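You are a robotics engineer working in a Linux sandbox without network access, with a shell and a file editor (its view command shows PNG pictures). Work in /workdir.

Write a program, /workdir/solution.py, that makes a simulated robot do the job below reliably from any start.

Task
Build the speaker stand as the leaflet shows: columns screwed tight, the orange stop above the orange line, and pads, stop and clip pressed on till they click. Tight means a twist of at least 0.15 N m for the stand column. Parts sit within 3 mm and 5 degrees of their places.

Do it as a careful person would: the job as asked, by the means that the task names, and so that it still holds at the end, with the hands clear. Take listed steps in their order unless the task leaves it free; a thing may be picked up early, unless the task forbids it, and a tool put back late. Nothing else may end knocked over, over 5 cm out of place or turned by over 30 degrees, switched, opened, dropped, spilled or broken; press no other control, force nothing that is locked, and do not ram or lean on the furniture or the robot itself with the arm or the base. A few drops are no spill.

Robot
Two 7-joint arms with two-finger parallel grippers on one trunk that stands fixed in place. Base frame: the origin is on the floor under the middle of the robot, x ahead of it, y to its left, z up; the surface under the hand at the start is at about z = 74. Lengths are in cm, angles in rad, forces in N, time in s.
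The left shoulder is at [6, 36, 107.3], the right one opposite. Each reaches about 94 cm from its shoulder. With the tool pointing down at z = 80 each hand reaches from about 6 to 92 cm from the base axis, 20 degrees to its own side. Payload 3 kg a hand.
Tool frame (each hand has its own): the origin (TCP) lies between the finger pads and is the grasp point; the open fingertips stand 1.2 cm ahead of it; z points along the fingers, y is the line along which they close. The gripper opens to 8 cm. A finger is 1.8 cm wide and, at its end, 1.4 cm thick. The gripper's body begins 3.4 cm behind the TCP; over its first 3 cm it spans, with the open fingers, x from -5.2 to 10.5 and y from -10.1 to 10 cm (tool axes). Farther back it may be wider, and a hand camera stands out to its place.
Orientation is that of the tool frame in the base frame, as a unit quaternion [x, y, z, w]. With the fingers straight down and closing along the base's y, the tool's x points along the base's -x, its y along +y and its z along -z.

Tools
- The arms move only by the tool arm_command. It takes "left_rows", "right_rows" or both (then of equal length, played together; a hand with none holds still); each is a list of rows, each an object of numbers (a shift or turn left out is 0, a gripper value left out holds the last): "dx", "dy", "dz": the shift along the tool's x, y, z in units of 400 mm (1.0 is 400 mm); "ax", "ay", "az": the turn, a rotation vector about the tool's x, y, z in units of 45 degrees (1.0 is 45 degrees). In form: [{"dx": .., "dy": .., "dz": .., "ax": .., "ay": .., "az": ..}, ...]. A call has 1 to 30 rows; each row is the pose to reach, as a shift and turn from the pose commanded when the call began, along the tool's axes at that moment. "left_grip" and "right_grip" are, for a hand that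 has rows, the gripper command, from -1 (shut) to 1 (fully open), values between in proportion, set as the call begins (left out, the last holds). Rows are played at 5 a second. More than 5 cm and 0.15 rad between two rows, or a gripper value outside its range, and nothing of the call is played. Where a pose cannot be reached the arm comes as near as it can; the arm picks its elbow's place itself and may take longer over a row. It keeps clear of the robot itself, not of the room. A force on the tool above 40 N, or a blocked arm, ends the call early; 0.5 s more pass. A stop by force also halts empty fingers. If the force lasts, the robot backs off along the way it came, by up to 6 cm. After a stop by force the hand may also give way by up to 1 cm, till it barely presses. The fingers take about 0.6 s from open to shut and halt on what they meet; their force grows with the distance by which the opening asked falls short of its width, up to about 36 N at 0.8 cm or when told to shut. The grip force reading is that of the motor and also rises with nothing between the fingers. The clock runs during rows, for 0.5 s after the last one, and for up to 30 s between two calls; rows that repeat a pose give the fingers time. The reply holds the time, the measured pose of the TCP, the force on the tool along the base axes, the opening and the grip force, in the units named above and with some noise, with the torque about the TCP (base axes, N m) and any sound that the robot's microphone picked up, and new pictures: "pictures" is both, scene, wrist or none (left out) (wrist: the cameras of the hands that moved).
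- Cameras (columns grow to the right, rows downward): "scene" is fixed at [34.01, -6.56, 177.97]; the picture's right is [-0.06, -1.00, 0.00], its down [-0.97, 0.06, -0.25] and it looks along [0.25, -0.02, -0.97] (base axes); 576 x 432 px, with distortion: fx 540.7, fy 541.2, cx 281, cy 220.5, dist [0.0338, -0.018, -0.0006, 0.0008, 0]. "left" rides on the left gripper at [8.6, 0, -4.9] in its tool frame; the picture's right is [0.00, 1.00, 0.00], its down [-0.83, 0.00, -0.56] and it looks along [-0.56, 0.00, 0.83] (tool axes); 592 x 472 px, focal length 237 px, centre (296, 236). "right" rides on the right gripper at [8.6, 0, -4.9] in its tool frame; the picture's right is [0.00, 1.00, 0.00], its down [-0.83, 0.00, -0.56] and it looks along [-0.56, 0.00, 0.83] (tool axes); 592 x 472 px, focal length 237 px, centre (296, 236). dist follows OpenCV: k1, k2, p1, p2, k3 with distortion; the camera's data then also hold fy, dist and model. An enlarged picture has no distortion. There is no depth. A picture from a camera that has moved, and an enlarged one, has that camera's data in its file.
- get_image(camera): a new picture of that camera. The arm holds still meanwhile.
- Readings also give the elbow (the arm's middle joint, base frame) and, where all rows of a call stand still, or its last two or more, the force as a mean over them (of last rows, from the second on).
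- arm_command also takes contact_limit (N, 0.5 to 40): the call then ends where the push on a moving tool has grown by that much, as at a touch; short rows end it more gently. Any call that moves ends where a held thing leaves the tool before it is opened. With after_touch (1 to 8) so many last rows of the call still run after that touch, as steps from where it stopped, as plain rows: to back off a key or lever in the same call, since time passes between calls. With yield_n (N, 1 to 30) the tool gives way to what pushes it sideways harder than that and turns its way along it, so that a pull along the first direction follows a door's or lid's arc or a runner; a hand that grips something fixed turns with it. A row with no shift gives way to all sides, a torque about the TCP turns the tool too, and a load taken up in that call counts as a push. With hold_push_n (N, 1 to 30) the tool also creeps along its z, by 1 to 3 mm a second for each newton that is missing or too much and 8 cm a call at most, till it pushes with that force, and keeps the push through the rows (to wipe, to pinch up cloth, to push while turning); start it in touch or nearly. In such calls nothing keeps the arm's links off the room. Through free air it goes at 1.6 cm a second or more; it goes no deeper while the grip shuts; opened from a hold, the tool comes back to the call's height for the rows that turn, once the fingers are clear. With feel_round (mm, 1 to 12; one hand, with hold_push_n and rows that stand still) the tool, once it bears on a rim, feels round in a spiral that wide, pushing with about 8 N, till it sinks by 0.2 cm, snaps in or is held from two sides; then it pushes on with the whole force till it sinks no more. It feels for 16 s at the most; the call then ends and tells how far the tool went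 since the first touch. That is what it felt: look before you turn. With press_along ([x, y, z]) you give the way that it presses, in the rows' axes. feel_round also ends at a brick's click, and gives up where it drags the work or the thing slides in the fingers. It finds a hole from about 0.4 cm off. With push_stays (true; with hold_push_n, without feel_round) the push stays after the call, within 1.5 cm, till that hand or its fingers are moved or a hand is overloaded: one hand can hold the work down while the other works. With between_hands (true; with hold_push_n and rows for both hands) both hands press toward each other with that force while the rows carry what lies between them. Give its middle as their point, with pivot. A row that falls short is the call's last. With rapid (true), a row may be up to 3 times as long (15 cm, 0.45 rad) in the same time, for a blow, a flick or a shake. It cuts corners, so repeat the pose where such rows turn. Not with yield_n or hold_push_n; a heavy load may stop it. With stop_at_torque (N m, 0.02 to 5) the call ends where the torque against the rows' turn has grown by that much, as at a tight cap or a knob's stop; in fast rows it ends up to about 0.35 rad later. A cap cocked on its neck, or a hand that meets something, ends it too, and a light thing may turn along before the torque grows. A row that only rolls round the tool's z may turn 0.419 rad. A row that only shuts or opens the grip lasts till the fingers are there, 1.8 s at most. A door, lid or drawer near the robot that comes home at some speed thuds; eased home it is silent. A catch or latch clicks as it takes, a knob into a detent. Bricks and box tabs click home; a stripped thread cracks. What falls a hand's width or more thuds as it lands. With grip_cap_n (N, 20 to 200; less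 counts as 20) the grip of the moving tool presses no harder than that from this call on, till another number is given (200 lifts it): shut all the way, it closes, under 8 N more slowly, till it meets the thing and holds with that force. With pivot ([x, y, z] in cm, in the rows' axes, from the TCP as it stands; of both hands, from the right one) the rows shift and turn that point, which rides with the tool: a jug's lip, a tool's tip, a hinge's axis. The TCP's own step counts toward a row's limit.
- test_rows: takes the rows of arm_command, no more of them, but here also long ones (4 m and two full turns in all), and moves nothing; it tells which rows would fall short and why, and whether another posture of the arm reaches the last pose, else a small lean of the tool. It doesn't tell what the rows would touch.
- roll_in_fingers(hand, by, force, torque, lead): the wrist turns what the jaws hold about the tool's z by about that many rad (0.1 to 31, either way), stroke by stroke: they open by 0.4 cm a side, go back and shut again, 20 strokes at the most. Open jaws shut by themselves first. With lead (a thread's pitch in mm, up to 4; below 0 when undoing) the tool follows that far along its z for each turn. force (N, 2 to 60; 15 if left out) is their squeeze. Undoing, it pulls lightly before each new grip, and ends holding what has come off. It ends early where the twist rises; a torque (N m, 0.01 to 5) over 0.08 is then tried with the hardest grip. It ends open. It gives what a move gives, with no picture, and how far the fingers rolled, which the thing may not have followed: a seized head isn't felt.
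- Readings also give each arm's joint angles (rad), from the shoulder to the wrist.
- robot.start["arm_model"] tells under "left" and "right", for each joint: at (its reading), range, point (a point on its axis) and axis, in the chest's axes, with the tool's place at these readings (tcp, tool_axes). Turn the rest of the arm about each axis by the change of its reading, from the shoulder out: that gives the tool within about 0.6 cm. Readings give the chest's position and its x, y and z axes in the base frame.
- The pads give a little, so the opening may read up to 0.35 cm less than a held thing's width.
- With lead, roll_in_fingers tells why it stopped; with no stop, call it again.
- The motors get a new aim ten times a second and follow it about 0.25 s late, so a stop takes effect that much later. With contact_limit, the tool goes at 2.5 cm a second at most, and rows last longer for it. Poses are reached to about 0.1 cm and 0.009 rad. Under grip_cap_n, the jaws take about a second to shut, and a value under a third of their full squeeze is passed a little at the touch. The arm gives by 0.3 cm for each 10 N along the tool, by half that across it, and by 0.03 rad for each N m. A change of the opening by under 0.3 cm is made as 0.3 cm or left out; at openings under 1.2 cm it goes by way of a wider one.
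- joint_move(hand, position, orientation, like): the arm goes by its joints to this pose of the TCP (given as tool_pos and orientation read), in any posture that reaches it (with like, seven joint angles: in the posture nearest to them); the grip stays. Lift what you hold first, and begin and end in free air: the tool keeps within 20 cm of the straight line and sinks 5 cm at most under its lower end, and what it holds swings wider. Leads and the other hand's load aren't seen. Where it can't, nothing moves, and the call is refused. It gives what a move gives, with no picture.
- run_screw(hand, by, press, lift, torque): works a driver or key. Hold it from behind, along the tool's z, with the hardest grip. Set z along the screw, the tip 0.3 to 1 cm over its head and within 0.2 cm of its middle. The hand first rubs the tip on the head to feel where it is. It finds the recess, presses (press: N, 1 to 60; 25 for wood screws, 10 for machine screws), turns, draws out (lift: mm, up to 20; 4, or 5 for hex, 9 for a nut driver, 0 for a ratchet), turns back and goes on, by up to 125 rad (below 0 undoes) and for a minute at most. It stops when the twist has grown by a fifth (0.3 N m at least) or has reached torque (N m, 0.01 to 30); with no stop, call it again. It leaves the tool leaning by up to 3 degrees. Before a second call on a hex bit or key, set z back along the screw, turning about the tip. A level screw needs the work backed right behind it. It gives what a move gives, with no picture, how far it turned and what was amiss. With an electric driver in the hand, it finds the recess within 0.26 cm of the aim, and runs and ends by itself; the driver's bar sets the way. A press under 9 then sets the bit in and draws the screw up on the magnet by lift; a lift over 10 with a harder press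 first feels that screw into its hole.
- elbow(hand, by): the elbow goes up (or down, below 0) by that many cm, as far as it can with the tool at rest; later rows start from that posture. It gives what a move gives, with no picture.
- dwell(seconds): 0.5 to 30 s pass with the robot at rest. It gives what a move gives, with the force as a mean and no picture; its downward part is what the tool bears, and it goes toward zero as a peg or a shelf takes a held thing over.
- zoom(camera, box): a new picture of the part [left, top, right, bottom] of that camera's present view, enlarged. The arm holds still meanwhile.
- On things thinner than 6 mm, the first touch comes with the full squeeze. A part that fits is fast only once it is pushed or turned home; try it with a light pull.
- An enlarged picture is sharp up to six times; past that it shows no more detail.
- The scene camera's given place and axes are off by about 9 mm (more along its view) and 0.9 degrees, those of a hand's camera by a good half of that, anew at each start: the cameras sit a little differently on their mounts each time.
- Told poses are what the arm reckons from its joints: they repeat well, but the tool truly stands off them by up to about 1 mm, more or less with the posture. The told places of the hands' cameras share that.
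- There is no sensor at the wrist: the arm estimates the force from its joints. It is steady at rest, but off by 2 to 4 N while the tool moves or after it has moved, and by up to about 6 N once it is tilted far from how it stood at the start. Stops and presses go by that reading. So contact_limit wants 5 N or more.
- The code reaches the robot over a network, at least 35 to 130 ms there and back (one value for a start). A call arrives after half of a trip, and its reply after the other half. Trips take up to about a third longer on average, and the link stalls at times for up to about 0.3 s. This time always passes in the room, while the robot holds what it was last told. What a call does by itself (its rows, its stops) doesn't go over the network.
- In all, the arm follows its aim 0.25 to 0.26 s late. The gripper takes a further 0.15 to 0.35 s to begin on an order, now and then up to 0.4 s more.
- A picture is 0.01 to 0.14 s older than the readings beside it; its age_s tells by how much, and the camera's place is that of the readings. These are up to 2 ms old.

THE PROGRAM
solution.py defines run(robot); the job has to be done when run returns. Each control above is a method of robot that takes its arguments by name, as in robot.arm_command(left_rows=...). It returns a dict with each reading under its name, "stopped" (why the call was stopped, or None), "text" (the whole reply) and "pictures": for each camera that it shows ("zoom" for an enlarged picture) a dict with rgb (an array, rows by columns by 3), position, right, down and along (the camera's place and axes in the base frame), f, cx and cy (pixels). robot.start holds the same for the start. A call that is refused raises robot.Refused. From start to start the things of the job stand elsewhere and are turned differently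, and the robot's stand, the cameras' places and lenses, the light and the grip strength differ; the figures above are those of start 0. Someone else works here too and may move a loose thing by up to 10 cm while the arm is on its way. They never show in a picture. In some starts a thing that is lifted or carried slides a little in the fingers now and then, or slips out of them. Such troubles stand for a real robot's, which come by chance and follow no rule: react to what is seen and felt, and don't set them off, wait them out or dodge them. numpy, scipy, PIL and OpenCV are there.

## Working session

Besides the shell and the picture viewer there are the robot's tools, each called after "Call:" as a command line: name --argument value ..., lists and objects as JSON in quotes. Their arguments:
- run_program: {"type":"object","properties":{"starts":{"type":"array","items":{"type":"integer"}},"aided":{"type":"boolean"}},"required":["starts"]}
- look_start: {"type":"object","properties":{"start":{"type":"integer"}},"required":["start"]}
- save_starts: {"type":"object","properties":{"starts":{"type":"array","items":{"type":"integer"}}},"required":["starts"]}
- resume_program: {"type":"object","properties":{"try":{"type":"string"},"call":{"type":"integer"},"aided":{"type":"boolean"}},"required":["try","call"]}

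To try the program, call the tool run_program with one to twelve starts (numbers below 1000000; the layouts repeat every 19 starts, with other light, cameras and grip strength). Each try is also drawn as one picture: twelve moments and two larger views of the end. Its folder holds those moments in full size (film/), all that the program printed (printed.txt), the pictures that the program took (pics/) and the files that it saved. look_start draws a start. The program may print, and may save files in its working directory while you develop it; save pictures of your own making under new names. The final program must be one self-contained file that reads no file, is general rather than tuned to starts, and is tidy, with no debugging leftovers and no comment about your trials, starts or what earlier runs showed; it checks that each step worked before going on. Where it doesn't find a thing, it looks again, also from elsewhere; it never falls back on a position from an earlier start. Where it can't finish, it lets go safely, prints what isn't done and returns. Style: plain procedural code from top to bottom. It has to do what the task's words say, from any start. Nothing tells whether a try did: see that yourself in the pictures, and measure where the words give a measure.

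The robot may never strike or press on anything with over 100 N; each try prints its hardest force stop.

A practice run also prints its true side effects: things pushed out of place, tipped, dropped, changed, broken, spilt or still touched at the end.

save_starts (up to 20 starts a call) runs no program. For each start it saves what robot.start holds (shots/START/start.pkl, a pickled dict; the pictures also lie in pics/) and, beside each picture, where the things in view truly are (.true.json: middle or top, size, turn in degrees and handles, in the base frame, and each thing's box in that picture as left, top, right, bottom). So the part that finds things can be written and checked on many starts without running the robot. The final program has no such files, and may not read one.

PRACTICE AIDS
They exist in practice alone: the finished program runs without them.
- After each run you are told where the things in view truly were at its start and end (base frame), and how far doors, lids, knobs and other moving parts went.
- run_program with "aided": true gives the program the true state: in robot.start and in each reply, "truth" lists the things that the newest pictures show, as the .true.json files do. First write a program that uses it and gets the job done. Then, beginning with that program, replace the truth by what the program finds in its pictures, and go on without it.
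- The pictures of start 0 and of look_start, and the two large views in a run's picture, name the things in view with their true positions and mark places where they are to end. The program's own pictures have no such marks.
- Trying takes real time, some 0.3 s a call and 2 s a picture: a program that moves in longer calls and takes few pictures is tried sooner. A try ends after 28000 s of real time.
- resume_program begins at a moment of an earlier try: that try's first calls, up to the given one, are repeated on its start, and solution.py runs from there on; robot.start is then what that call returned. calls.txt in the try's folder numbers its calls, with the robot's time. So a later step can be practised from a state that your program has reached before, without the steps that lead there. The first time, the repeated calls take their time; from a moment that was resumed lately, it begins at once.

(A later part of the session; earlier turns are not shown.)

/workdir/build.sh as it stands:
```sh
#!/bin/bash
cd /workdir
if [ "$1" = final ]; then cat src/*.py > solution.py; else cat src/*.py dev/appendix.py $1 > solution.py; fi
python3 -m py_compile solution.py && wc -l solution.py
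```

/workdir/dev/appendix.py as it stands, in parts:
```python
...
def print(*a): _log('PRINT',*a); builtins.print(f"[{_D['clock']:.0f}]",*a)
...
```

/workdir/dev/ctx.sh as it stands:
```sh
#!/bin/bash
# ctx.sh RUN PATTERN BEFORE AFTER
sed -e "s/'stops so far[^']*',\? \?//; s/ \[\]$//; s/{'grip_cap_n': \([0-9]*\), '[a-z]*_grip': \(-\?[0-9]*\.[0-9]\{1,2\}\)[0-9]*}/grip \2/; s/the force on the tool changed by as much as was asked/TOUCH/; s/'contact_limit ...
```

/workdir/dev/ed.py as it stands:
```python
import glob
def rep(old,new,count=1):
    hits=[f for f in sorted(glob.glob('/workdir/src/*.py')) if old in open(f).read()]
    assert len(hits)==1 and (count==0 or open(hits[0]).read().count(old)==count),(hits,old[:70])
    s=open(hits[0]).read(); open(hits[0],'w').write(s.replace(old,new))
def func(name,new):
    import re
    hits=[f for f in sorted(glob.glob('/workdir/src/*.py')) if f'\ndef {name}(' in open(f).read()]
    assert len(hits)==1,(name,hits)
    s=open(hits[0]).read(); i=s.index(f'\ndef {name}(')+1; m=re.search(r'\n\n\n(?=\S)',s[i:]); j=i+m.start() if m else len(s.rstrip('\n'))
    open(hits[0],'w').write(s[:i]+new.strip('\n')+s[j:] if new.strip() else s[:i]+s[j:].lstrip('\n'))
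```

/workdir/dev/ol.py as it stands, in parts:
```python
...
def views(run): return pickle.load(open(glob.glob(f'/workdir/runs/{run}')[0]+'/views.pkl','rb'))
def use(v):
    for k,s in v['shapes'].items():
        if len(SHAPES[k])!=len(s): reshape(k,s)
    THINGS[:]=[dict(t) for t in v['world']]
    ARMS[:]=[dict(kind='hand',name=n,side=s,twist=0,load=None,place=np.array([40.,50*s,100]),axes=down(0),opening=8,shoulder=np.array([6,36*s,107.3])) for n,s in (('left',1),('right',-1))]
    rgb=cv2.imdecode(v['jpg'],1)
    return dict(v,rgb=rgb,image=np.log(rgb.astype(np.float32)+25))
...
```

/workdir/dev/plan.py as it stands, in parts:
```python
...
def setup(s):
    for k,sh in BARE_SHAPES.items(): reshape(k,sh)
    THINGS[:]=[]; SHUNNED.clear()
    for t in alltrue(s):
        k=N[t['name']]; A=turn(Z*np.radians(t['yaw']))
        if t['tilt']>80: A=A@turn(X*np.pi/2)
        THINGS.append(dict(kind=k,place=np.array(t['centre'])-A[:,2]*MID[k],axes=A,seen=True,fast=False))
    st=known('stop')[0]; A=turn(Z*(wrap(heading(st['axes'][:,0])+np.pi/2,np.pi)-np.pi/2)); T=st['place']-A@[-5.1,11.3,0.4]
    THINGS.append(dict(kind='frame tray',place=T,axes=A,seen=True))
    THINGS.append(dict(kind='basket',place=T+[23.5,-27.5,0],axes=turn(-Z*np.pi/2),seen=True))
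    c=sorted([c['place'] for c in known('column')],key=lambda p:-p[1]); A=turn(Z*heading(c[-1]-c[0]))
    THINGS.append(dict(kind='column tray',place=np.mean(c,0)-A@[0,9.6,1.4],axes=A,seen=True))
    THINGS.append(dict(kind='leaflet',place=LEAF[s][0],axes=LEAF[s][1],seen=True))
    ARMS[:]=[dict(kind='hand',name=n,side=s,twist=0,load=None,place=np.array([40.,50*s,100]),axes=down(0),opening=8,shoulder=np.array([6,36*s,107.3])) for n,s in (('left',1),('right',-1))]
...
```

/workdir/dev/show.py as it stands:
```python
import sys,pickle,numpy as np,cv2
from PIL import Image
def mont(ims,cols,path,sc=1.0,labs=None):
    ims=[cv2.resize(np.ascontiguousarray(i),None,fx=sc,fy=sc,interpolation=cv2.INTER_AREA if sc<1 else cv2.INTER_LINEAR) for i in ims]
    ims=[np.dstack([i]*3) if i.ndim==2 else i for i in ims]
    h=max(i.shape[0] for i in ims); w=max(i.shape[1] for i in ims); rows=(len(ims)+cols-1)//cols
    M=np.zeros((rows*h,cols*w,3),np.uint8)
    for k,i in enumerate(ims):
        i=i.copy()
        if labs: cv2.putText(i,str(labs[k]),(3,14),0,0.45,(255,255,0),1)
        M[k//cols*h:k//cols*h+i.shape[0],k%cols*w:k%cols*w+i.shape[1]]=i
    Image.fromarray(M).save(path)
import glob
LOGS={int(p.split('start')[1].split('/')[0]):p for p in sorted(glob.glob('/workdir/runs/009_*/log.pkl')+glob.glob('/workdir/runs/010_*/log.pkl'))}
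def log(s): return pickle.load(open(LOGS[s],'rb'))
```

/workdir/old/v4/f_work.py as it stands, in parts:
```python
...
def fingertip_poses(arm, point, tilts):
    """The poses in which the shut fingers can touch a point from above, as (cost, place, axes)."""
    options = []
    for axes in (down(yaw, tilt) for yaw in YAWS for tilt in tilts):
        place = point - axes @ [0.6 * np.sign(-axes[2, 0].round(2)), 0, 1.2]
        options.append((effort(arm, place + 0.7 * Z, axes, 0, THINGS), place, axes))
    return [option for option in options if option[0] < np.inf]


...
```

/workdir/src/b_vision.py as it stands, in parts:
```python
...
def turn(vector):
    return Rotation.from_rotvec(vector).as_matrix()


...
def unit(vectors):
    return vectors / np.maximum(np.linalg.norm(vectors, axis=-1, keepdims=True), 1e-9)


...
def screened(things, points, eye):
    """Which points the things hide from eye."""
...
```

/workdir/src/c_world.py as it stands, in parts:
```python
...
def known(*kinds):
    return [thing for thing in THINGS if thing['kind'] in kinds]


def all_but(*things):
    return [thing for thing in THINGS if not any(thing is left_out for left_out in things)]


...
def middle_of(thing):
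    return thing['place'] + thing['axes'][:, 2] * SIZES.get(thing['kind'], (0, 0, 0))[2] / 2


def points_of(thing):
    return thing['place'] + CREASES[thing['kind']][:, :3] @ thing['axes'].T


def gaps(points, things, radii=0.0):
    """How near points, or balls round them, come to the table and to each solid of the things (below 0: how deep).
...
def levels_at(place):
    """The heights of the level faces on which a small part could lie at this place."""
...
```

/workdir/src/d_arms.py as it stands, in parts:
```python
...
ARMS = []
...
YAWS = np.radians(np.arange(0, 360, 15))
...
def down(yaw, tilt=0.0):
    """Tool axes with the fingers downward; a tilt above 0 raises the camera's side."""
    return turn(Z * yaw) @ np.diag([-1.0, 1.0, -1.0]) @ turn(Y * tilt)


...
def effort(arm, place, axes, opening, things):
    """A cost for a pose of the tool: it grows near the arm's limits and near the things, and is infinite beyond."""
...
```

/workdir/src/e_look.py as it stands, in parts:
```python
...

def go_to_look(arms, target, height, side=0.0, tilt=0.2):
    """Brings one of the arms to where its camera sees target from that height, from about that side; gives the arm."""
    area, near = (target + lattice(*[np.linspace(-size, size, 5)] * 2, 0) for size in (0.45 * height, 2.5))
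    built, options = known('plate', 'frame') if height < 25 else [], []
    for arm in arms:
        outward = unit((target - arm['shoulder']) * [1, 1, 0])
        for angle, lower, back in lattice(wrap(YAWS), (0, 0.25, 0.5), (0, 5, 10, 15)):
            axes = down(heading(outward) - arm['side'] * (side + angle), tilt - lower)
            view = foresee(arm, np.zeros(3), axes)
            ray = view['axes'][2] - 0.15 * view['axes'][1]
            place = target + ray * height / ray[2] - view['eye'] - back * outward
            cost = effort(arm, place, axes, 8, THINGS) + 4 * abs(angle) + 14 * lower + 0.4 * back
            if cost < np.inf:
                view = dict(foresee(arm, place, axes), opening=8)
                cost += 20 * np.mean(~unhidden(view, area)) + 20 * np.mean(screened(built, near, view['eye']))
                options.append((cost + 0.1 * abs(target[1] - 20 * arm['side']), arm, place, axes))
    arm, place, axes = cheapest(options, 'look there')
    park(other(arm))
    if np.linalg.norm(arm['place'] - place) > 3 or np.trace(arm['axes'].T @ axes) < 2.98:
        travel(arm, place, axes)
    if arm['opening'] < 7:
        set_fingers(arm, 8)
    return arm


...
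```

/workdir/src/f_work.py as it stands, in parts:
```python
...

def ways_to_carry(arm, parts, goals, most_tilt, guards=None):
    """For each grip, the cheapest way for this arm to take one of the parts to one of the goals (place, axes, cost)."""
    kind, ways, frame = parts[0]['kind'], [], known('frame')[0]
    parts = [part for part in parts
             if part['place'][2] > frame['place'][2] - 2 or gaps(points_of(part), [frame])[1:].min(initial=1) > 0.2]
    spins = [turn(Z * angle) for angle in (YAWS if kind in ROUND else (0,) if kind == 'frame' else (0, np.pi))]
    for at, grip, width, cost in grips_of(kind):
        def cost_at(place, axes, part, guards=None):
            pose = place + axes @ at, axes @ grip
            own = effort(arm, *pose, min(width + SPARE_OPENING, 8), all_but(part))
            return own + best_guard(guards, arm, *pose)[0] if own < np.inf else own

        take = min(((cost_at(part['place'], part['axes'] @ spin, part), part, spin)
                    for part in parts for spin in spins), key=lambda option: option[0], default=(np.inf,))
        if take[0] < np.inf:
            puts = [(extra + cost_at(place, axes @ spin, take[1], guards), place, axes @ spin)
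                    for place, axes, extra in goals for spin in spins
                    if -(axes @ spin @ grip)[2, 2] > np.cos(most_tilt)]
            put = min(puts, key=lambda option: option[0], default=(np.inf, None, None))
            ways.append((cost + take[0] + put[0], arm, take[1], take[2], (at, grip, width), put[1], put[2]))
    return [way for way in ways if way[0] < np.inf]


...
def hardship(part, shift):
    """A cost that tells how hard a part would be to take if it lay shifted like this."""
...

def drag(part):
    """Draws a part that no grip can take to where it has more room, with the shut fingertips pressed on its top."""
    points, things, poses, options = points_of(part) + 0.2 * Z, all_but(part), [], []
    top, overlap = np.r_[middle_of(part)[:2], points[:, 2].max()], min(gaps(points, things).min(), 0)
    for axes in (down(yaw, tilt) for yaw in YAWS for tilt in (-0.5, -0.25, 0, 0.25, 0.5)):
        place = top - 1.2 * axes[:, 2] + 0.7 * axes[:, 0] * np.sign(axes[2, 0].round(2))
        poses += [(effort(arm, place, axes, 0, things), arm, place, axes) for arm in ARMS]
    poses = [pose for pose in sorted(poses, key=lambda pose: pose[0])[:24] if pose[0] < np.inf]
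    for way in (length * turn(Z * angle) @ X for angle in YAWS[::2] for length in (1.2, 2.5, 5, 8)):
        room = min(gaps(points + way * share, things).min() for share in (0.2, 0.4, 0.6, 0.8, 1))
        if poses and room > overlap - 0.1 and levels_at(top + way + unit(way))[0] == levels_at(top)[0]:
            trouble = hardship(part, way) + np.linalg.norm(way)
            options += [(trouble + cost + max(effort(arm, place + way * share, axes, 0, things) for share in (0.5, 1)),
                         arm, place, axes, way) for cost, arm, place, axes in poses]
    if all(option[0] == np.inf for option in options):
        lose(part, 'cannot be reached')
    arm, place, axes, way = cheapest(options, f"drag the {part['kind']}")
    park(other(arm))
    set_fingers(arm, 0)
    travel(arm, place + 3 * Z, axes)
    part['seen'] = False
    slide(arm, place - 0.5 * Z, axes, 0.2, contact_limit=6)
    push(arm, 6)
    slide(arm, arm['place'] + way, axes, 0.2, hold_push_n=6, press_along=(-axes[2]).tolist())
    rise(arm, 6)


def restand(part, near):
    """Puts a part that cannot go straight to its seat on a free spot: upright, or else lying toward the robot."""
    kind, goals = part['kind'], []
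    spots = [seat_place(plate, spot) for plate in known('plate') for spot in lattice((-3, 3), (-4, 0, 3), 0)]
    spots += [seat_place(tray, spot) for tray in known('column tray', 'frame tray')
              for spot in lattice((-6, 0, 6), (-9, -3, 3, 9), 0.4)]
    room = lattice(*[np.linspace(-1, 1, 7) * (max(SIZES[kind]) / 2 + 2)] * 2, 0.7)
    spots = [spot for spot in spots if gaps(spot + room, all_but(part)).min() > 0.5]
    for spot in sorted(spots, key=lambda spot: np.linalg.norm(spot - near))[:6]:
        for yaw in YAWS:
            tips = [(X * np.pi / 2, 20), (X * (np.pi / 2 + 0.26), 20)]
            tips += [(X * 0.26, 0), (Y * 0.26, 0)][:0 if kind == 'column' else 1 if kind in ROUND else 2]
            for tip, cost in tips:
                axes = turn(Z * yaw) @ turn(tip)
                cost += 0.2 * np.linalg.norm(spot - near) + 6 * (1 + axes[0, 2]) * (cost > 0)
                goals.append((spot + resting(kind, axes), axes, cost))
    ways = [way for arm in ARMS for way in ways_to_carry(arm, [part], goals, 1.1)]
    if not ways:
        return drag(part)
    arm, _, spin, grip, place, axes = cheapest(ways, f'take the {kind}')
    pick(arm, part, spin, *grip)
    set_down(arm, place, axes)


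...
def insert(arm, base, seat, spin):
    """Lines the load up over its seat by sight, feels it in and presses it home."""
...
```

```bash
cd /workdir/dev; cat > sw2.py <<'EOF'
from ol import *
v=use(views('029_start7')[107])
p=[t for t in known('column') if abs(t['axes'][2,2])<0.5][0]
points, things = points_of(p) + 0.2 * Z, all_but(p); top=np.r_[middle_of(p)[:2], points[:, 2].max()]
print(gaps(points,things).min())
axes=down(np.radians(15),-0.25); place = top - 1.2 * axes[:, 2] + 0.7 * axes[:, 0] * np.sign(axes[2, 0].round(2))
for a in np.degrees(YAWS[::2]):
    s=''
    for L in (1.2,2.5,5,8,11):
        way=L*turn(Z*np.radians(a))@X
        room = min(gaps(points + way * share, things).min() for share in (0.2, 0.4, 0.6, 0.8, 1))
        s+=f" | r{room:4.1f} L{int(levels_at(top + way + unit(way))[0] == levels_at(top)[0])} h{hardship(p,way):4.0f} e{effort(ARMS[1],place+way,axes,0,things):4.0f}"
    print(f'{a:4.0f}',s)
EOF
python3 sw2.py; cat /tmp/p1.txt | wc -l
```

```text
0.06259281416176066
   0  | r-0.1 L1 h 159 e inf | r-0.1 L1 h 159 e inf | r-0.1 L1 h 148 e inf | r-0.1 L1 h 119 e inf | r-0.1 L1 h 119 e inf
  30  | r-0.1 L1 h 159 e inf | r-0.1 L1 h 159 e inf | r-0.1 L1 h 157 e inf | r-0.1 L1 h 121 e inf | r-0.1 L1 h 119 e inf
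  60  | r-0.1 L1 h 159 e inf | r-0.1 L1 h 159 e inf | r-0.1 L1 h 159 e inf | r-0.1 L1 h 155 e inf | r-0.1 L1 h 128 e inf
  90  | r 0.0 L1 h 158 e inf | r-0.1 L1 h 159 e inf | r-0.1 L1 h 158 e inf | r-0.1 L1 h 159 e   2 | r-0.1 L1 h 165 e   3
 120  | r 0.1 L1 h 146 e inf | r 0.1 L1 h 139 e inf | r 0.1 L1 h 154 e   5 | r 0.1 L1 h 159 e   4 | r-0.1 L1 h 225 e inf
 150  | r 0.1 L1 h 141 e   4 | r 0.1 L1 h 132 e inf | r-0.7 L1 h 173 e inf | r-0.7 L1 h 154 e inf | r-0.7 L1 h 153 e inf
 180  | r 0.1 L1 h 144 e   2 | r 0.1 L0 h 137 e   5 | r-0.6 L0 h 188 e inf | r-0.7 L0 h 186 e inf | r-0.7 L0 h 175 e inf
 210  | r 0.1 L1 h 153 e   2 | r-0.0 L1 h 160 e inf | r-0.7 L0 h 195 e inf | r-0.7 L0 h 197 e inf | r-0.7 L0 h 179 e inf
 240  | r 0.1 L1 h 164 e   1 | r-0.5 L1 h 182 e   3 | r-0.7 L1 h 172 e inf | r-0.7 L1 h 172 e inf | r-0.7 L1 h 171 e inf
 270  | r 0.1 L1 h 173 e   1 | r 0.1 L1 h 173 e   1 | r 0.1 L1 h 156 e   2 | r 0.1 L1 h 143 e inf | r 0.1 L1 h  83 e inf
 300  | r-0.1 L1 h 170 e   2 | r-0.1 L1 h 165 e   4 | r-0.1 L1 h 159 e inf | r-0.1 L1 h 157 e inf | r-0.1 L1 h 154 e inf
 330  | r-0.1 L1 h 164 e   5 | r-0.1 L1 h 159 e inf | r-0.1 L1 h 159 e inf | r-0.1 L1 h 126 e inf | r-0.1 L1 h 119 e inf
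9
```

```bash
cd /workdir/dev; cat > e14.py <<'EOF'
from ed import *
import re
s=open('/workdir/old/v9/src/f_work.py').read(); i=s.index('def drag(part)'); j=s.index('def restand')
func('hardship',''); func('drag',s[i:j])
rep('''    kind, ways, frame = parts[0]['kind'], [], known('frame')[0]
    parts = [part for part in parts
             if part['place'][2] > frame['place'][2] - 2 or gaps(points_of(part), [frame])[1:].min(initial=1) > 0.2]
''','''    kind, ways, parts = parts[0]['kind'], [], [part for part in parts if not is_under_frame(part)]
''')
rep('''def ways_to_carry(''','''def is_under_frame(part):
    frame = known('frame')[0]
    return part['place'][2] < frame['place'][2] - 2 and gaps(points_of(part) + Z, [frame]).min() < 0.2


def ways_to_carry(''')
EOF
python3 e14.py; cd ..; diff -r old/v9/src src | head -220; awk 'length>120' src/*.py; cat /tmp/p1.txt | cut -c1-150 | tail -n +7
```

```text
diff -r old/v9/src/b_vision.py src/b_vision.py
75a76,84
> def screened(things, points, eye):
>     """Which points the things hide from eye."""
>     hidden = np.zeros(len(points), bool)
>     for thing in things:
>         local = (np.vstack([points, eye]) - thing['place']) @ thing['axes']
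>         hidden |= blocked(SHAPES[thing['kind']], local[:-1], local[-1], 0.6)
>     return hidden
> 
> 
153a163
>     screens = [thing for thing in view['screens'] if thing['kind'] != {'pegs': 'frame'}.get(kind, kind)]
156,160c166
<         keep = unhidden(view, points)
<         for thing in view['screens']:
<             if thing['kind'] != kind and (thing['kind'], kind) != ('frame', 'pegs'):
<                 local = (np.vstack([points, view['eye']]) - thing['place']) @ thing['axes']
<                 keep &= ~blocked(SHAPES[thing['kind']], local[:-1], local[-1], 0.6)
---
>         keep = unhidden(view, points) & ~screened(screens, points, view['eye'])
diff -r old/v9/src/c_world.py src/c_world.py
32c32,35
<     """How near points, or balls round them, come to the table and to each solid of the things (below 0: how deep)."""
---
>     """How near points, or balls round them, come to the table and to each solid of the things (below 0: how deep).
> 
>     The frame counts as reaching down to the table, since nothing that is under it could go straight up.
>     """
35a39,40
>         if thing['kind'] == 'frame':
>             local[:, 2] = np.maximum(local[:, 2], 0.3)
81a87,96
> def leanings_of(kind):
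>     """The ways a small part may lean on an edge, in the form of rests."""
>     angles = {'column': (78, 102), 'ring': range(18, 90, 18)}.get(kind, range(18, 180, 18))
>     tips = [turn(X * np.radians(angle)) for angle in angles]
>     if kind not in ROUND:
>         tips += [turn(Y * angle) @ turn(X * np.pi * k / 2) for angle in (0.3, 0.6, 1.0) for k in range(3)]
>     yaws = np.radians(np.arange(0, 360, 8 if max(SIZES[kind]) > 5 else 15))
>     return [(resting(kind, axes), axes) for axes in (turn(Z * yaw) @ tip for yaw in yaws for tip in tips)]
> 
> 
93c108
< def recognise(view, kind, rests, middle, reach, least=0.0, rise=0.1, tries=3):
---
> def recognise(view, kind, rests, middle, reach, least=0.0, rise=0.1, tries=3, leans=False):
95,97c110,112
<     small = kind in SIZES
<     play = [0.5, 0.5, 0.3, 0.03, 0.03, 0.1] if kind == 'frame' else [0.5, 0.5, rise, 0.01, 0.01, 0.1]
<     best = dict(kind=kind, place=middle, axes=np.eye(3), share=0.0)
---
>     small, tilt = kind in SIZES, 0.2 if leans else 0.03 if kind == 'frame' else 0.01
>     play = [0.5, 0.5, 0.3 if kind == 'frame' else rise, tilt, tilt, 0.1]
>     best = dict(kind=kind, place=middle, axes=np.eye(3), share=0.0, leans=leans)
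110c125
<                      thing['place'], reach, rise=rise)
---
>                      thing['place'], reach, rise=rise, leans=thing['leans'])
124c139,140
<     """Whether a small part could be there: not within the plate or the frame, nor in the leaflet's pictures."""
---
>     """Whether a small part could be there: not within what is built, nor in the leaflet's pictures."""
>     core = middle_of(thing) + np.outer((-0.4, 0, 0.4), thing['axes'][:, 2])
127c143
<     return (gaps(middle_of(thing)[None], known('plate', 'frame')).min() > -0.45
---
>     return (gaps(core, known('plate', 'frame')).min() > -0.45
diff -r old/v9/src/e_look.py src/e_look.py
48c48,49
<     area, options = target + lattice(*[np.linspace(-0.45, 0.45, 5) * height] * 2, 0), []
---
>     area, near = (target + lattice(*[np.linspace(-size, size, 5)] * 2, 0) for size in (0.45 * height, 2.5))
>     built, options = known('plate', 'frame') if height < 25 else [], []
58c59,60
<                 cost += 20 * np.mean(~unhidden(dict(foresee(arm, place, axes), opening=8), area))
---
>                 view = dict(foresee(arm, place, axes), opening=8)
>                 cost += 20 * np.mean(~unhidden(view, area)) + 20 * np.mean(screened(built, near, view['eye']))
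86,87c88,89
< def inspect(arms, suspect):
<     """The small part that a near, slanting look shows best where one is suspected."""
---
> def identify(view, suspect):
>     """The small part that a near view shows best where one is suspected: at rest on a level, or else leaning."""
88a91,109
> 
>     def rated(thing):
>         plain = distinctness(view, thing, tinted(view, kind)) if thing['share'] else 0
>         return dict(thing, share=thing['share'] * (0.65 + 0.35 * plain))
> 
>     def tried(rests, levels, leans):
>         return [rated(recognise(view, kind, rests, np.r_[middle[:2], level], 2.5, rise=0.3, tries=10, leans=leans))
>                 for level in levels]
> 
>     found = tried(rests_of(kind, True), levels_at(middle), False) + [rated(recheck(view, suspect, rise=0.3))]
>     if all(thing['share'] < 0.68 for thing in found):
>         levels = {level for shift in lattice((-2, 0, 2), (-2, 0, 2), 0) for level in levels_at(middle + shift)}
>         found += [thing for thing in tried(leanings_of(kind), levels, True) if thing['share'] > 0.78]
>     return max((thing for thing in found if is_possible(view, thing)), key=lambda thing: thing['share'],
>                default=dict(suspect, share=0.0))
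> 
> 
> def inspect(arms, suspect):
>     """Takes a near, slanting look at a suspect."""
90c111
<         view = look(go_to_look(arms, middle, 20, 0, -0.1), points_of(suspect), 2.5)
---
>         arm = go_to_look(arms, middle_of(suspect), 20, 0, -0.1)
94,97c115
<     found = [recognise(view, kind, rests_of(kind, True), np.r_[middle[:2], level], 2.5, rise=0.3, tries=10)
<              for level in levels_at(middle)] + [recheck(view, suspect, rise=0.3)]
<     best = max(found, key=lambda thing: thing['share'])
<     return dict(best, share=best['share'] * (0.8 + 0.2 * distinctness(view, best, tinted(view, kind))))
---
>     return identify(look(arm, points_of(suspect), 2.5), suspect)
diff -r old/v9/src/f_work.py src/f_work.py
52a53,57
> def is_under_frame(part):
>     frame = known('frame')[0]
>     return part['place'][2] < frame['place'][2] - 2 and gaps(points_of(part) + Z, [frame]).min() < 0.2
> 
> 
55c60
<     kind, ways = parts[0]['kind'], []
---
>     kind, ways, parts = parts[0]['kind'], [], [part for part in parts if not is_under_frame(part)]
64c69
<                     for part in parts for spin in spins), key=lambda option: option[0])
---
>                     for part in parts for spin in spins), key=lambda option: option[0], default=(np.inf,))
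103c108
<     STEP['fast'] = False
---
>     STEP['fast'] = part['leans'] = False
410c415
<     THINGS[:] = [dict(kind=kind, place=np.zeros(3), axes=np.eye(3), seen=False)
---
>     THINGS[:] = [dict(kind=kind, place=np.zeros(3), axes=np.eye(3), seen=False, leans=False)
433c438
<             if steps.pop(0)[1] is frame and frame['place'][2] > seat_place(plate, FRAME_SEAT)[2] + 0.35:
---
>             if steps.pop(0)[1] is frame and abs(frame['place'] - seat_place(plate, FRAME_SEAT))[2] > 0.35:
2 clip [28 r 113/0.26>90/0.26 down[-4.  2.]][9 r 0/-0.52>90/0.79 down[-4.  2.]][0 r 90/-0.00>13/0.00]13s 
2 frame [4 r 105/0.00>13/0.00]0s 
2 stop [12 r 88/-0.52>103/-0.52 w1 G6 -57/-0.50]2s 
```

```bash
cd /workdir/dev; cat > e15.py <<'EOF'
from ed import *
rep("def go_to_look(arms, target, height, side=0.0, tilt=0.2):","def go_to_look(arms, target, height, side=0.0, tilt=0.2, screens=()):")
rep('''    built, options = known('plate', 'frame') if height < 25 else [], []
''','''    options = []
''')
rep("screened(built, near","screened(screens, near")
rep("middle_of(suspect), 20, 0, -0.1)","middle_of(suspect), 20, 0, -0.1, known('plate', 'frame'))")
EOF
python3 e15.py; pgrep -af plan.py; wc -l /tmp/p1.txt /tmp/p2.txt; pkill -f plan.py; sleep 1; pkill -f plan.py; cd ..; sed -i "s/seen=True,fast=False/seen=True,leans=False/" dev/plan.py; export OMP_NUM_THREADS=1 OPENBLAS_NUM_THREADS=1; time (python3 dev/plan.py clip,frame,stop 0 1 2 3 4 5 6 7 8 9 > /tmp/p1.txt & python3 dev/plan.py clip,frame,stop 10 11 12 13 14 15 16 17 18 > /tmp/p2.txt; wait); wc -l /tmp/p1.txt /tmp/p2.txt; grep -h -E "FAILED|!" /tmp/p1.txt /tmp/p2.txt; grep -h -E "^(6|7|13|17) " /tmp/p?.txt | cut -c1-170
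```

```text
 12 /tmp/p1.txt
  0 /tmp/p2.txt
 12 total
  30 /tmp/p1.txt
  27 /tmp/p2.txt
  57 total
6 clip [21 r -71/-0.26>105/1.05 down[-0.  3.]][0 r 15/0.00>98/0.00]1s 
6 frame [2 r 46/0.00>-172/0.00]0s 
6 stop [8 r 95/0.00>98/0.00 w1 G7 -132/-0.50]2s 
7 clip [29 r 168/0.26>90/0.26 down[-2.  4.]][9 r 0/-0.52>75/0.79 down[-2.  4.]][0 l -15/-0.00>-108/0.00]17s 
7 frame [1 r 0/0.00>162/0.00]0s 
7 stop [9 r 90/0.00>72/0.00 w1 G8 -57/-0.50]2s 
13 clip [31 r -34/-0.26>90/-0.26 down[-3.  3.]][9 r 0/-0.52>75/0.79 down[-3.  3.]][0 r 75/-0.00>-1/0.00]15s 
13 frame [0 r 76/0.00>-1/0.00]0s 
13 stop [12 r 93/-0.26>89/-0.26 w1 G8 -72/-0.50]2s 
17 clip [15 r -61/-0.26>150/1.05 down[-2.  5.]][0 r 60/-0.00>62/0.00]2s 
17 frame [7 r 161/0.00>152/0.00]0s 
17 stop [12 r 90/-0.52>62/-0.52 w1 G7 -132/-0.50]2s 
real	2m21.864s
user	3m52.835s
sys	0m0.946s
```

```bash
cd /workdir; dev/ctx.sh 029_start3 "SABOTAGE ring" 0 9 150; grep -c DONE runs/029_start3/out.txt; dev/ctx.sh 029_start9 "SABOTAGE stop" 0 9 150; grep -c DONE runs/029_start9/out.txt
```

```text
1096.2 #446 SABOTAGE ring 3 0.74 [9.9, 4.9, 12.3]
1097.8 #447. l 1 grip 1.0 [61.9, 9.07, 89.36] yaw -67 tilt -0.00 F [-0.8, 0.7, -2.8] o 8.0 
1099.5 #448. l 1 grip -1.0 [61.9, 9.07, 89.36] yaw -67 tilt -0.00 F [-0.7, 0.7, -2.6] o 0.0 
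1099.5 #448 PRINT Trying again: the ring slipped out of the fingers.
1101.1 #449. l 5  [61.86, 9.11, 95.36] yaw -67 tilt -0.00 F [-0.3, 0.6, -2.0] o 0.0 
1102.8 #450. l 3  [61.91, 9.13, 101.8] yaw -67 tilt -0.00 F [-0.8, -1.0, -1.8] o 0.0 
1104.8 #451. l 7  [59.25, 10.23, 101.78] yaw -25 tilt 0.15 F [-0.5, 0.6, -1.3] o 0.0 
1106.4 #452. l 1 grip 1.0 [59.22, 10.25, 101.82] yaw -26 tilt 0.15 F [-1.0, 0.3, -1.9] o 7.94 
1106.4 #453   scan ring v136 n=3 0.49 [61.5, 10.3, 75.4] err [0.34, 0.53, -0.1] tilt 90.0/43
1106.4 #453    see ring v137 share 0.15 moved [-0.61, 1.3, -0.01] err [-8.48, 7.92, 5.37] tilt 0.1/0
8
1513.2 #764 SABOTAGE stop 0 0.39 [13.1, 1.4, 12.6]
1514.8 #765. r 1 grip 1.0 [72.69, -33.41, 90.37] yaw 95 tilt -0.54 F [0.2, 1.5, -3.6] o 7.99 ['heard: thud']
1516.4 #766. r 1 grip -1.0 [72.69, -33.42, 90.36] yaw 95 tilt -0.54 F [0.2, 1.5, -3.6] o 0.0 
1516.4 #766 PRINT Trying again: the stop slipped out of the fingers.
1517.9 #767. r 5  [72.72, -33.4, 96.45] yaw 94 tilt -0.54 F [0.9, 1.2, -2.9] o 0.0 
1519.0 #768. r 2  [72.75, -33.31, 101.92] yaw 95 tilt -0.54 F [0.4, 1.7, -3.4] o 0.0 
1523.3 #769. r 18  [69.61, -33.41, 101.83] yaw 3 tilt 0.16 F [-0.8, 0.2, -3.0] o 0.0 
1524.8 #770. r 1 grip 1.0 [69.61, -33.4, 101.82] yaw 3 tilt 0.16 F [-0.5, 0.2, -2.8] o 7.99 
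1524.8 #771   scan stop v219 n=5 0.53 [74.8, -31.2, 75.0] err [0.46, -0.08, -1.35] dyaw 6.0 tilt 89.8/19
1524.8 #771    see stop v220 share 0.17 moved [1.28, -0.58, -0.02] err [0.89, -1.77, 12.79] dyaw -21.2 tilt 0.4/19
14
```

```bash
cd /workdir; python3 dev/mkresume.py 029_start3 136 8 1 ring; ./build.sh dev/res.py
```

```text
[('ring', [61.9, 9.0, 87.8], False)]
1419 solution.py
```

Call:
resume_program --try "029_start3" --call 452 --aided true

```text
start 3: the program ran to its end; ended at 1107 s after 1 calls; force stops 0; side effects: none; picture: runs/031_start3/film.png
truly, at the start (base frame, cm): stand base plate middle [62.9, -2.1, 75.1], turned 67.0 degrees; top frame middle [59.4, -31.3, 76.4], turned 142.0 degrees; damper ring middle [65.3, 35.4, 75.1], turned -90.0 degrees; damper ring middle [65.3, 29.4, 75.1], turned -90.0 degrees; damper ring middle [65.2, 23.4, 75.1], turned -90.0 degrees; damper ring middle [65.2, 17.4, 75.1], turned -90.0 degrees; stand column middle [74.8, 35.4, 79.6], turned -90.0 degrees; cork pad middle [56.3, 35.5, 75.1], turned -90.0 degrees; stand column middle [74.8, 29.4, 79.6], turned -90.0 degrees; cork pad middle [56.3, 29.5, 75.1], turned -90.0 degrees; stand column middle [74.7, 23.4, 79.6], turned -90.0 degrees; cork pad middle [56.2, 23.5, 75.1], turned -90.0 degrees; stand column middle [74.7, 17.4, 79.6], turned -90.0 degrees; cork pad middle [56.2, 17.5, 75.1], turned -90.0 degrees; front stop middle [76.2, -24.2, 75.7], turned -90.0 degrees; cable clip middle [75.1, -35.9, 75.2], turned 47.0 degrees
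truly, at the end (base frame, cm): stand base plate middle [62.8, -2.1, 75.1], turned 68.0 degrees; top frame middle [59.4, -31.3, 76.4], turned 142.0 degrees; damper ring middle [64.7, -10.1, 83.1], turned -97.0 degrees; damper ring middle [69.8, 2.4, 83.1], turned -83.0 degrees; damper ring middle [55.8, -6.5, 83.1], turned -97.0 degrees; damper ring middle [60.8, 9.2, 75.5], turned 171.0 degrees; stand column middle [64.7, -10.2, 79.7], turned -125.0 degrees; cork pad middle [56.3, 35.5, 75.1], turned -90.0 degrees; stand column middle [60.9, 6.0, 79.7], turned -111.0 degrees; cork pad middle [56.3, 29.5, 75.1], turned -90.0 degrees; stand column middle [55.8, -6.5, 79.7], turned -106.0 degrees; cork pad middle [56.2, 23.5, 75.1], turned -90.0 degrees; stand column middle [69.8, 2.3, 79.7], turned -89.0 degrees; cork pad middle [56.2, 17.5, 75.1], turned -90.0 degrees; front stop middle [76.2, -24.2, 75.7], turned -90.0 degrees; cable clip middle [55.2, 1.0, 76.8], turned 68.0 degrees
[0] Traceback (most recent call last):
  File "solution.py", line 1396, in run
    try: _run(_Robot(robot))
         ~~~~^^^^^^^^^^^^^^^
  File "solution.py", line 1292, in run
    wake(robot)
    ~~~~^^^^^^^
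  File "solution.py", line 1408, in wake
    l,r=robot.get_image(camera='left'),robot.get_image(camera='right')
        ~~~~~~~~~~~~~~~^^^^^^^^^^^^^^^
  File "solution.py", line 1340, in f
    _log('      .',h[0],len(k.get(h+'_rows',[])),opt or '',r[h+'_tool_pos'],_yt(Rotation.from_quat(r[h+'_orientation']).as_matrix()),'F',r[h+'_contact_force'],'o',r[h+'_opening'],ex or '')
                                                           ~^^^^^^^^^^^^^^^
KeyError: 'right_tool_pos'
```

```bash
cd /workdir; python3 dev/mkresume.py 029_start9 219 14 1 stop; ./build.sh dev/res.py
```

```text
[('stop', [72.8, -32.9, 87.9], False)]
1419 solution.py
```

Call:
resume_program --try "029_start9" --call 770 --aided true

```text
start 9: the program ran to its end; ended at 1525 s after 1 calls; force stops 0; side effects: none; picture: runs/032_start9/film.png
truly, at the start (base frame, cm): stand base plate middle [70.3, -19.7, 75.1], turned -85.0 degrees; top frame middle [60.8, -52.8, 76.4], turned -97.0 degrees; damper ring middle [67.0, 19.2, 75.1], turned -91.0 degrees; damper ring middle [66.9, 13.2, 75.1], turned -91.0 degrees; damper ring middle [66.7, 7.2, 75.1], turned -91.0 degrees; damper ring middle [66.6, 1.2, 75.1], turned -91.0 degrees; stand column middle [76.5, 19.0, 79.6], turned -91.0 degrees; cork pad middle [58.0, 19.4, 75.1], turned -91.0 degrees; stand column middle [76.4, 13.0, 79.6], turned -91.0 degrees; cork pad middle [57.9, 13.4, 75.1], turned -91.0 degrees; stand column middle [76.2, 7.0, 79.6], turned -91.0 degrees; cork pad middle [57.7, 7.4, 75.1], turned -91.0 degrees; stand column middle [76.1, 1.0, 79.6], turned -91.0 degrees; cork pad middle [57.6, 1.4, 75.1], turned -91.0 degrees; front stop middle [79.8, -40.7, 75.7], turned -92.0 degrees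; cable clip middle [79.5, -51.7, 75.8], turned -92.0 degrees
truly, at the end (base frame, cm): stand base plate middle [70.2, -19.7, 75.1], turned -86.0 degrees; top frame middle [70.3, -19.8, 84.5], turned -85.0 degrees; damper ring middle [64.9, -13.3, 83.1], turned 48.0 degrees; damper ring middle [74.6, -12.6, 83.1], turned -119.0 degrees; stand column middle [74.5, -12.6, 79.7], turned -68.0 degrees; cork pad middle [79.1, -25.9, 85.1], turned -104.0 degrees; stand column middle [64.9, -13.4, 79.7], turned -78.0 degrees; cork pad middle [62.5, -27.2, 85.1], turned -118.0 degrees; stand column middle [66.0, -26.8, 79.7], turned -67.0 degrees; cork pad middle [78.0, -12.4, 85.1], turned -102.0 degrees; stand column middle [75.6, -26.1, 79.7], turned -94.0 degrees; cork pad middle [61.4, -13.7, 85.1], turned 28.0 degrees; front stop middle [73.2, -31.7, 76.4], turned -70.0 degrees; cable clip middle [78.4, -19.1, 76.8], turned 94.0 degrees; frame tray middle [68.5, -45.4, 74.9], turned -92.0 degrees; speaker stand leaflet middle [97.4, -14.6, 87.3], turned -91.0 degrees
[0] Traceback (most recent call last):
  File "solution.py", line 1396, in run
    try: _run(_Robot(robot))
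         ~~~~^^^^^^^^^^^^^^^
  File "solution.py", line 1292, in run
    wake(robot)
    ~~~~^^^^^^^
  File "solution.py", line 1408, in wake
    l,r=robot.get_image(camera='left'),robot.get_image(camera='right')
        ~~~~~~~~~~~~~~~^^^^^^^^^^^^^^^
  File "solution.py", line 1340, in f
    _log('      .',h[0],len(k.get(h+'_rows',[])),opt or '',r[h+'_tool_pos'],_yt(Rotation.from_quat(r[h+'_orientation']).as_matrix()),'F',r[h+'_contact_force'],'o',r[h+'_opening'],ex or '')
                                                           ~^^^^^^^^^^^^^^^
KeyError: 'right_tool_pos'
```

```bash
cd /workdir; ./build.sh final
```

```text
1313 solution.py
```

Call:
run_program --starts '[130,131]'

```text
start 130: the program ran to its end; ended at 1100 s after 474 calls; force stops 0; side effects: none; picture: runs/033_start130/film.png
truly, at the start (base frame, cm): stand base plate middle [63.8, -6.5, 75.1], turned -83.0 degrees; top frame middle [60.8, -34.0, 76.4], turned 156.0 degrees; damper ring middle [68.9, 29.9, 75.1], turned -90.0 degrees; damper ring middle [68.9, 23.9, 75.1], turned -90.0 degrees; damper ring middle [68.9, 17.9, 75.1], turned -90.0 degrees; damper ring middle [68.8, 11.9, 75.1], turned -90.0 degrees; stand column middle [78.4, 29.9, 79.6], turned -90.0 degrees; cork pad middle [59.9, 30.0, 75.1], turned -90.0 degrees; stand column middle [78.4, 23.9, 79.6], turned -90.0 degrees; cork pad middle [59.9, 24.0, 75.1], turned -90.0 degrees; stand column middle [78.4, 17.9, 79.6], turned -90.0 degrees; cork pad middle [59.9, 18.0, 75.1], turned -90.0 degrees; stand column middle [78.3, 11.9, 79.6], turned -90.0 degrees; cork pad middle [59.8, 12.0, 75.1], turned -90.0 degrees; front stop middle [80.5, -28.8, 75.7], turned -92.0 degrees; cable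 clip middle [79.1, -38.7, 75.2], turned -145.0 degrees
truly, at the end (base frame, cm): stand base plate middle [63.8, -6.5, 75.1], turned -83.0 degrees; top frame middle [63.8, -11.8, 77.5], turned -90.0 degrees; damper ring middle [69.3, -12.6, 83.1], turned -85.0 degrees; damper ring middle [59.8, -13.7, 83.1], turned -115.0 degrees; damper ring middle [67.7, 0.8, 83.1], turned -100.0 degrees; damper ring middle [58.2, -0.3, 83.1], turned -116.0 degrees; stand column middle [69.3, -12.6, 79.7], turned -96.0 degrees; cork pad middle [59.9, 30.0, 75.1], turned -90.0 degrees; stand column middle [59.8, -13.7, 79.7], turned -140.0 degrees; cork pad middle [59.9, 24.0, 75.1], turned -90.0 degrees; stand column middle [67.7, 0.8, 79.7], turned -88.0 degrees; cork pad middle [59.9, 18.0, 75.1], turned -90.0 degrees; stand column middle [58.2, -0.3, 79.7], turned -84.0 degrees; cork pad middle [59.8, 12.0, 75.1], turned -90.0 degrees; front stop middle [80.5, -28.8, 75.7], turned -92.0 degrees; cable clip middle [71.9, -5.5, 76.8], turned 96.0 degrees
Trying again: the frame slipped out of the fingers.
Trying again: the frame cannot be reached.
Trying again: the frame cannot be reached.
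Stopped because the frame is nowhere to be seen. Not done: frame, pad, pad, pad, pad, stop.

start 131: the program ran to its end; ended at 1298 s after 593 calls; force stops 0; side effects: none; picture: runs/033_start131/film.png
truly, at the start (base frame, cm): stand base plate middle [48.7, -2.0, 75.1], turned -118.0 degrees; top frame middle [49.9, -31.2, 76.5], turned -109.0 degrees; damper ring middle [54.7, 34.2, 75.1], turned -89.0 degrees; damper ring middle [54.8, 28.2, 75.1], turned -89.0 degrees; damper ring middle [54.9, 22.2, 75.1], turned -89.0 degrees; damper ring middle [55.0, 16.2, 75.1], turned -89.0 degrees; stand column middle [64.2, 34.3, 79.6], turned -89.0 degrees; cork pad middle [45.7, 34.0, 75.1], turned -89.0 degrees; stand column middle [64.3, 28.3, 79.6], turned -89.0 degrees; cork pad middle [45.8, 28.0, 75.1], turned -89.0 degrees; stand column middle [64.4, 22.3, 79.6], turned -89.0 degrees; cork pad middle [45.9, 22.0, 75.1], turned -89.0 degrees; stand column middle [64.5, 16.3, 79.6], turned -89.0 degrees; cork pad middle [46.0, 16.0, 75.1], turned -89.0 degrees; front stop middle [65.7, -24.5, 75.7], turned -90.0 degrees; cable clip middle [64.9, -40.2, 75.2], turned -151.0 degrees
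truly, at the end (base frame, cm): stand base plate middle [48.6, -2.1, 75.1], turned -118.0 degrees; top frame middle [48.6, -2.1, 84.5], turned -118.0 degrees; damper ring middle [49.7, -10.3, 83.1], turned -120.0 degrees; damper ring middle [56.0, 1.6, 83.1], turned -161.0 degrees; damper ring middle [41.2, -5.7, 83.1], turned -177.0 degrees; damper ring middle [47.6, 6.1, 83.1], turned -86.0 degrees; stand column middle [56.1, 1.6, 79.7], turned -112.0 degrees; cork pad middle [38.1, -4.2, 85.1], turned -133.0 degrees; stand column middle [41.2, -5.7, 79.7], turned -118.0 degrees; cork pad middle [59.1, -0.1, 85.1], turned 107.0 degrees; stand column middle [47.6, 6.1, 79.7], turned -100.0 degrees; cork pad middle [52.8, -12.0, 85.1], turned 49.0 degrees; stand column middle [49.6, -10.3, 79.7], turned -112.0 degrees; cork pad middle [44.5, 7.7, 85.1], turned -41.0 degrees; front stop middle [40.8, 2.1, 85.7], turned -119.0 degrees; cable clip middle [55.8, -6.0, 76.8], turned 62.0 degrees
The speaker stand is built.
```

```bash
cd /workdir; ls runs/033_start130 runs/033_start130/pics | head -30; ls runs/033_start130/pics | wc -l; tail -75 runs/033_start130/calls.txt | cut -c1-100 | tr '\n' ';'
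```

```text
runs/033_start130:
calls.txt
film
film.png
pics
printed.txt
solution.py

runs/033_start130/pics:
000_left.json
000_left.png
000_right.json
000_right.png
000_scene.json
000_scene.png
006_zoom.json
006_zoom.png
009_zoom.json
009_zoom.png
012_zoom.json
012_zoom.png
016_zoom.json
016_zoom.png
020_zoom.json
020_zoom.png
023_zoom.json
023_zoom.png
027_zoom.json
027_zoom.png
030_zoom.json
312
400 939.9 s arm_command;401 940.0 s zoom;402 940.1 s zoom;403 941.4 s arm_command;404 942.9 s arm_command;405 943.0 s zoom;406 943.2 s zoom;407 944.7 s arm_command;408 949.1 s arm_command;409 951.7 s arm_command;410 953.4 s arm_command;411 954.4 s arm_command;412 954.4 s zoom;413 955.3 s arm_command;414 955.4 s zoom;415 956.2 s arm_command;416 959.0 s arm_command;417 960.6 s arm_command;418 961.6 s arm_command;419 961.6 s zoom;420 963.1 s arm_command;421 966.6 s arm_command;422 968.0 s arm_command;423 969.6 s arm_command;424 971.0 s arm_command;425 976.0 s arm_command;426 977.5 s arm_command;427 977.6 s zoom;428 981.1 s zoom;429 981.1 s zoom;430 981.5 s zoom;431 985.0 s zoom;432 985.1 s zoom;433 985.4 s zoom;434 990.3 s arm_command;435 990.3 s zoom;436 997.8 s arm_command;437 998.6 s arm_command;438 999.3 s arm_command;439 1002.7 s arm_command;440 1004.5 s arm_command;441 1004.6 s zoom;442 1011.6 s arm_command;443 1012.4 s arm_command;444 1013.1 s arm_command;445 1015.9 s arm_command;446 1016.0 s zoom;447 1023.8 s arm_command;448 1024.6 s arm_command;449 1024.7 s zoom;450 1029.5 s arm_command;451 1029.5 s zoom;452 1037.7 s arm_command;453 1041.9 s arm_command;454 1041.9 s zoom;455 1049.7 s arm_command;456 1053.3 s arm_command;457 1053.3 s zoom;458 1058.0 s arm_command;459 1062.2 s arm_command;460 1062.3 s zoom;461 1067.1 s arm_command;462 1067.1 s zoom;463 1075.1 s arm_command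;464 1075.8 s arm_command;465 1076.6 s arm_command;466 1079.9 s arm_command;467 1080.0 s zoom;468 1087.6 s arm_command;469 1088.3 s arm_command;470 1089.1 s arm_command;471 1091.8 s arm_command;472 1091.9 s zoom;473 1098.7 s arm_command;474 1099.5 s arm_command;
```

View /workdir/runs/033_start130/film.png

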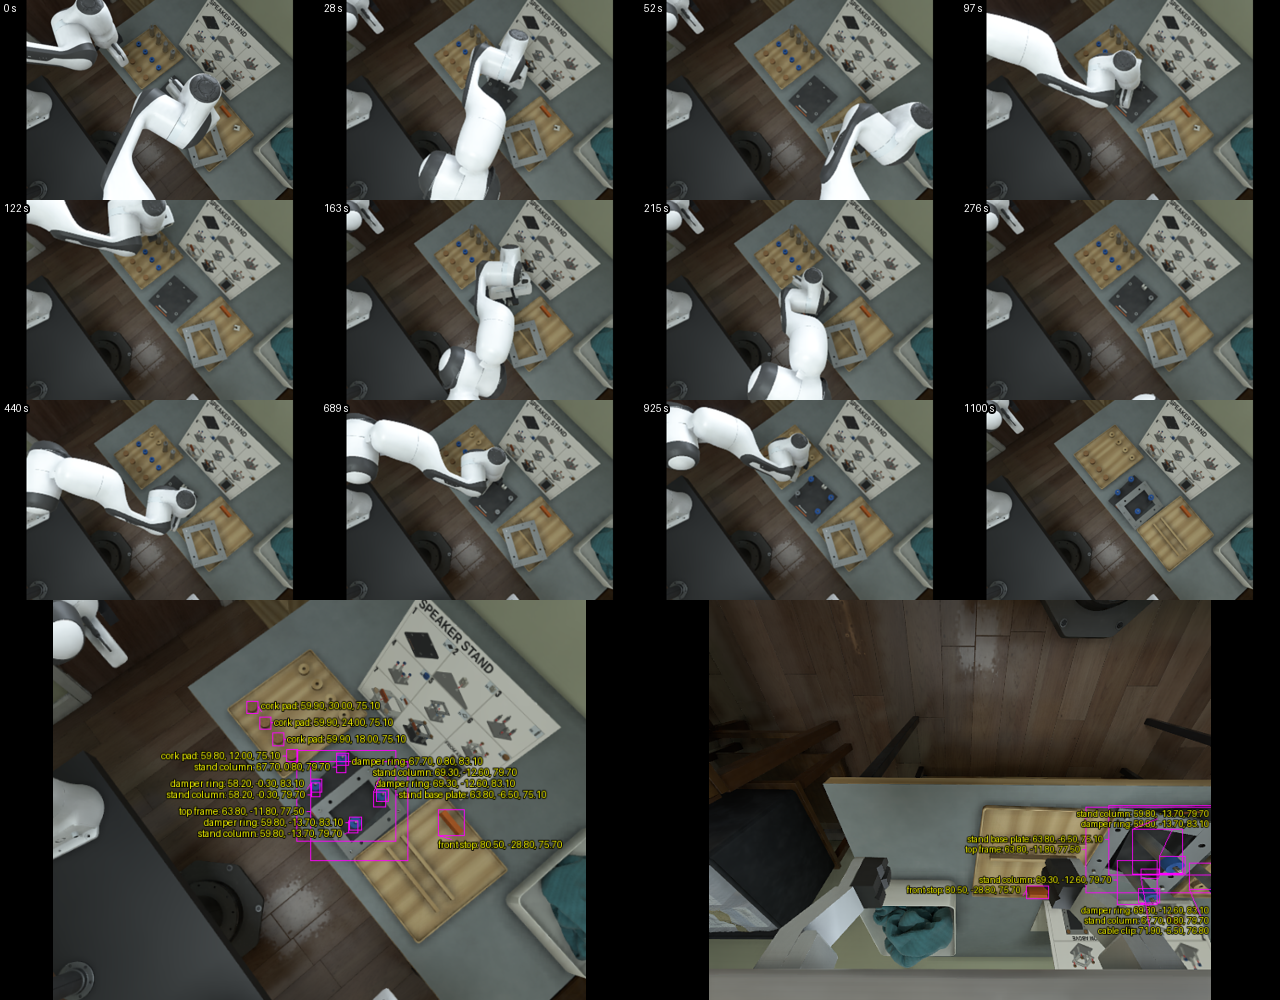

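```bash
cd /workdir; python3 - <<'EOF'
import sys; sys.path.insert(0,'dev')
from show import mont
import cv2,json
n=[414,419,427,428,431,435,441,446,449]
ims=[cv2.imread(f'runs/033_start130/pics/{i:03d}_zoom.png')[:,:,::-1].copy() for i in n]
mont(ims,3,'pics/f130.png',0.7,[str(i) for i in n])
EOF
cat runs/033_start130/pics/419_zoom.json | head -c 900; grep -h -B3 -A3 "slipped" runs/0*/out.txt 2>/dev/null | grep -c slipped; grep -H "slipped" runs/0*/printed.txt | grep -v -E "runs/02[5-9]" | cut -c1-120
```

```text
{"position": [64.74, 8.78, 94.64], "right": [0.9318, 0.3628, -0.0087], "down": [0.3033, -0.7656, 0.5673], "along": [0.1991, -0.5313, -0.8235], "f": 979.4, "cx": 302.2, "cy": 236.0, "age_s": 0.017}63
runs/014_start2/printed.txt:[255] Trying again: the clip slipped out of the fingers.
runs/015_start0/printed.txt:[1171] Trying again: the frame slipped out of the fingers.
runs/015_start17/printed.txt:[250] Trying again: the column slipped out of the fingers.
runs/022_start46/printed.txt:[1198] Trying again: the frame slipped out of the fingers.
runs/024_start105/printed.txt:Trying again: the clip slipped out of the fingers.
runs/024_start105/printed.txt:Trying again: the ring slipped out of the fingers.
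runs/024_start106/printed.txt:Trying again: the column slipped out of the fingers.
runs/024_start108/printed.txt:Trying again: the column slipped out of the fingers.
runs/033_start130/printed.txt:Trying again: the frame slipped out of the fingers.[ WARN:0@0.052] global loadsave.cpp:275 findDecoder imread_('runs/033_start130/pics/427_zoom.png'): can't open/read file: check file path/integrity
Traceback (most recent call last):
  File "<stdin>", line 5, in <module>
TypeError: 'NoneType' object is not subscriptable
```

View /workdir/pics/f130.png

```text
The path /workdir/pics/f130.png does not exist. Please provide a valid path.
```

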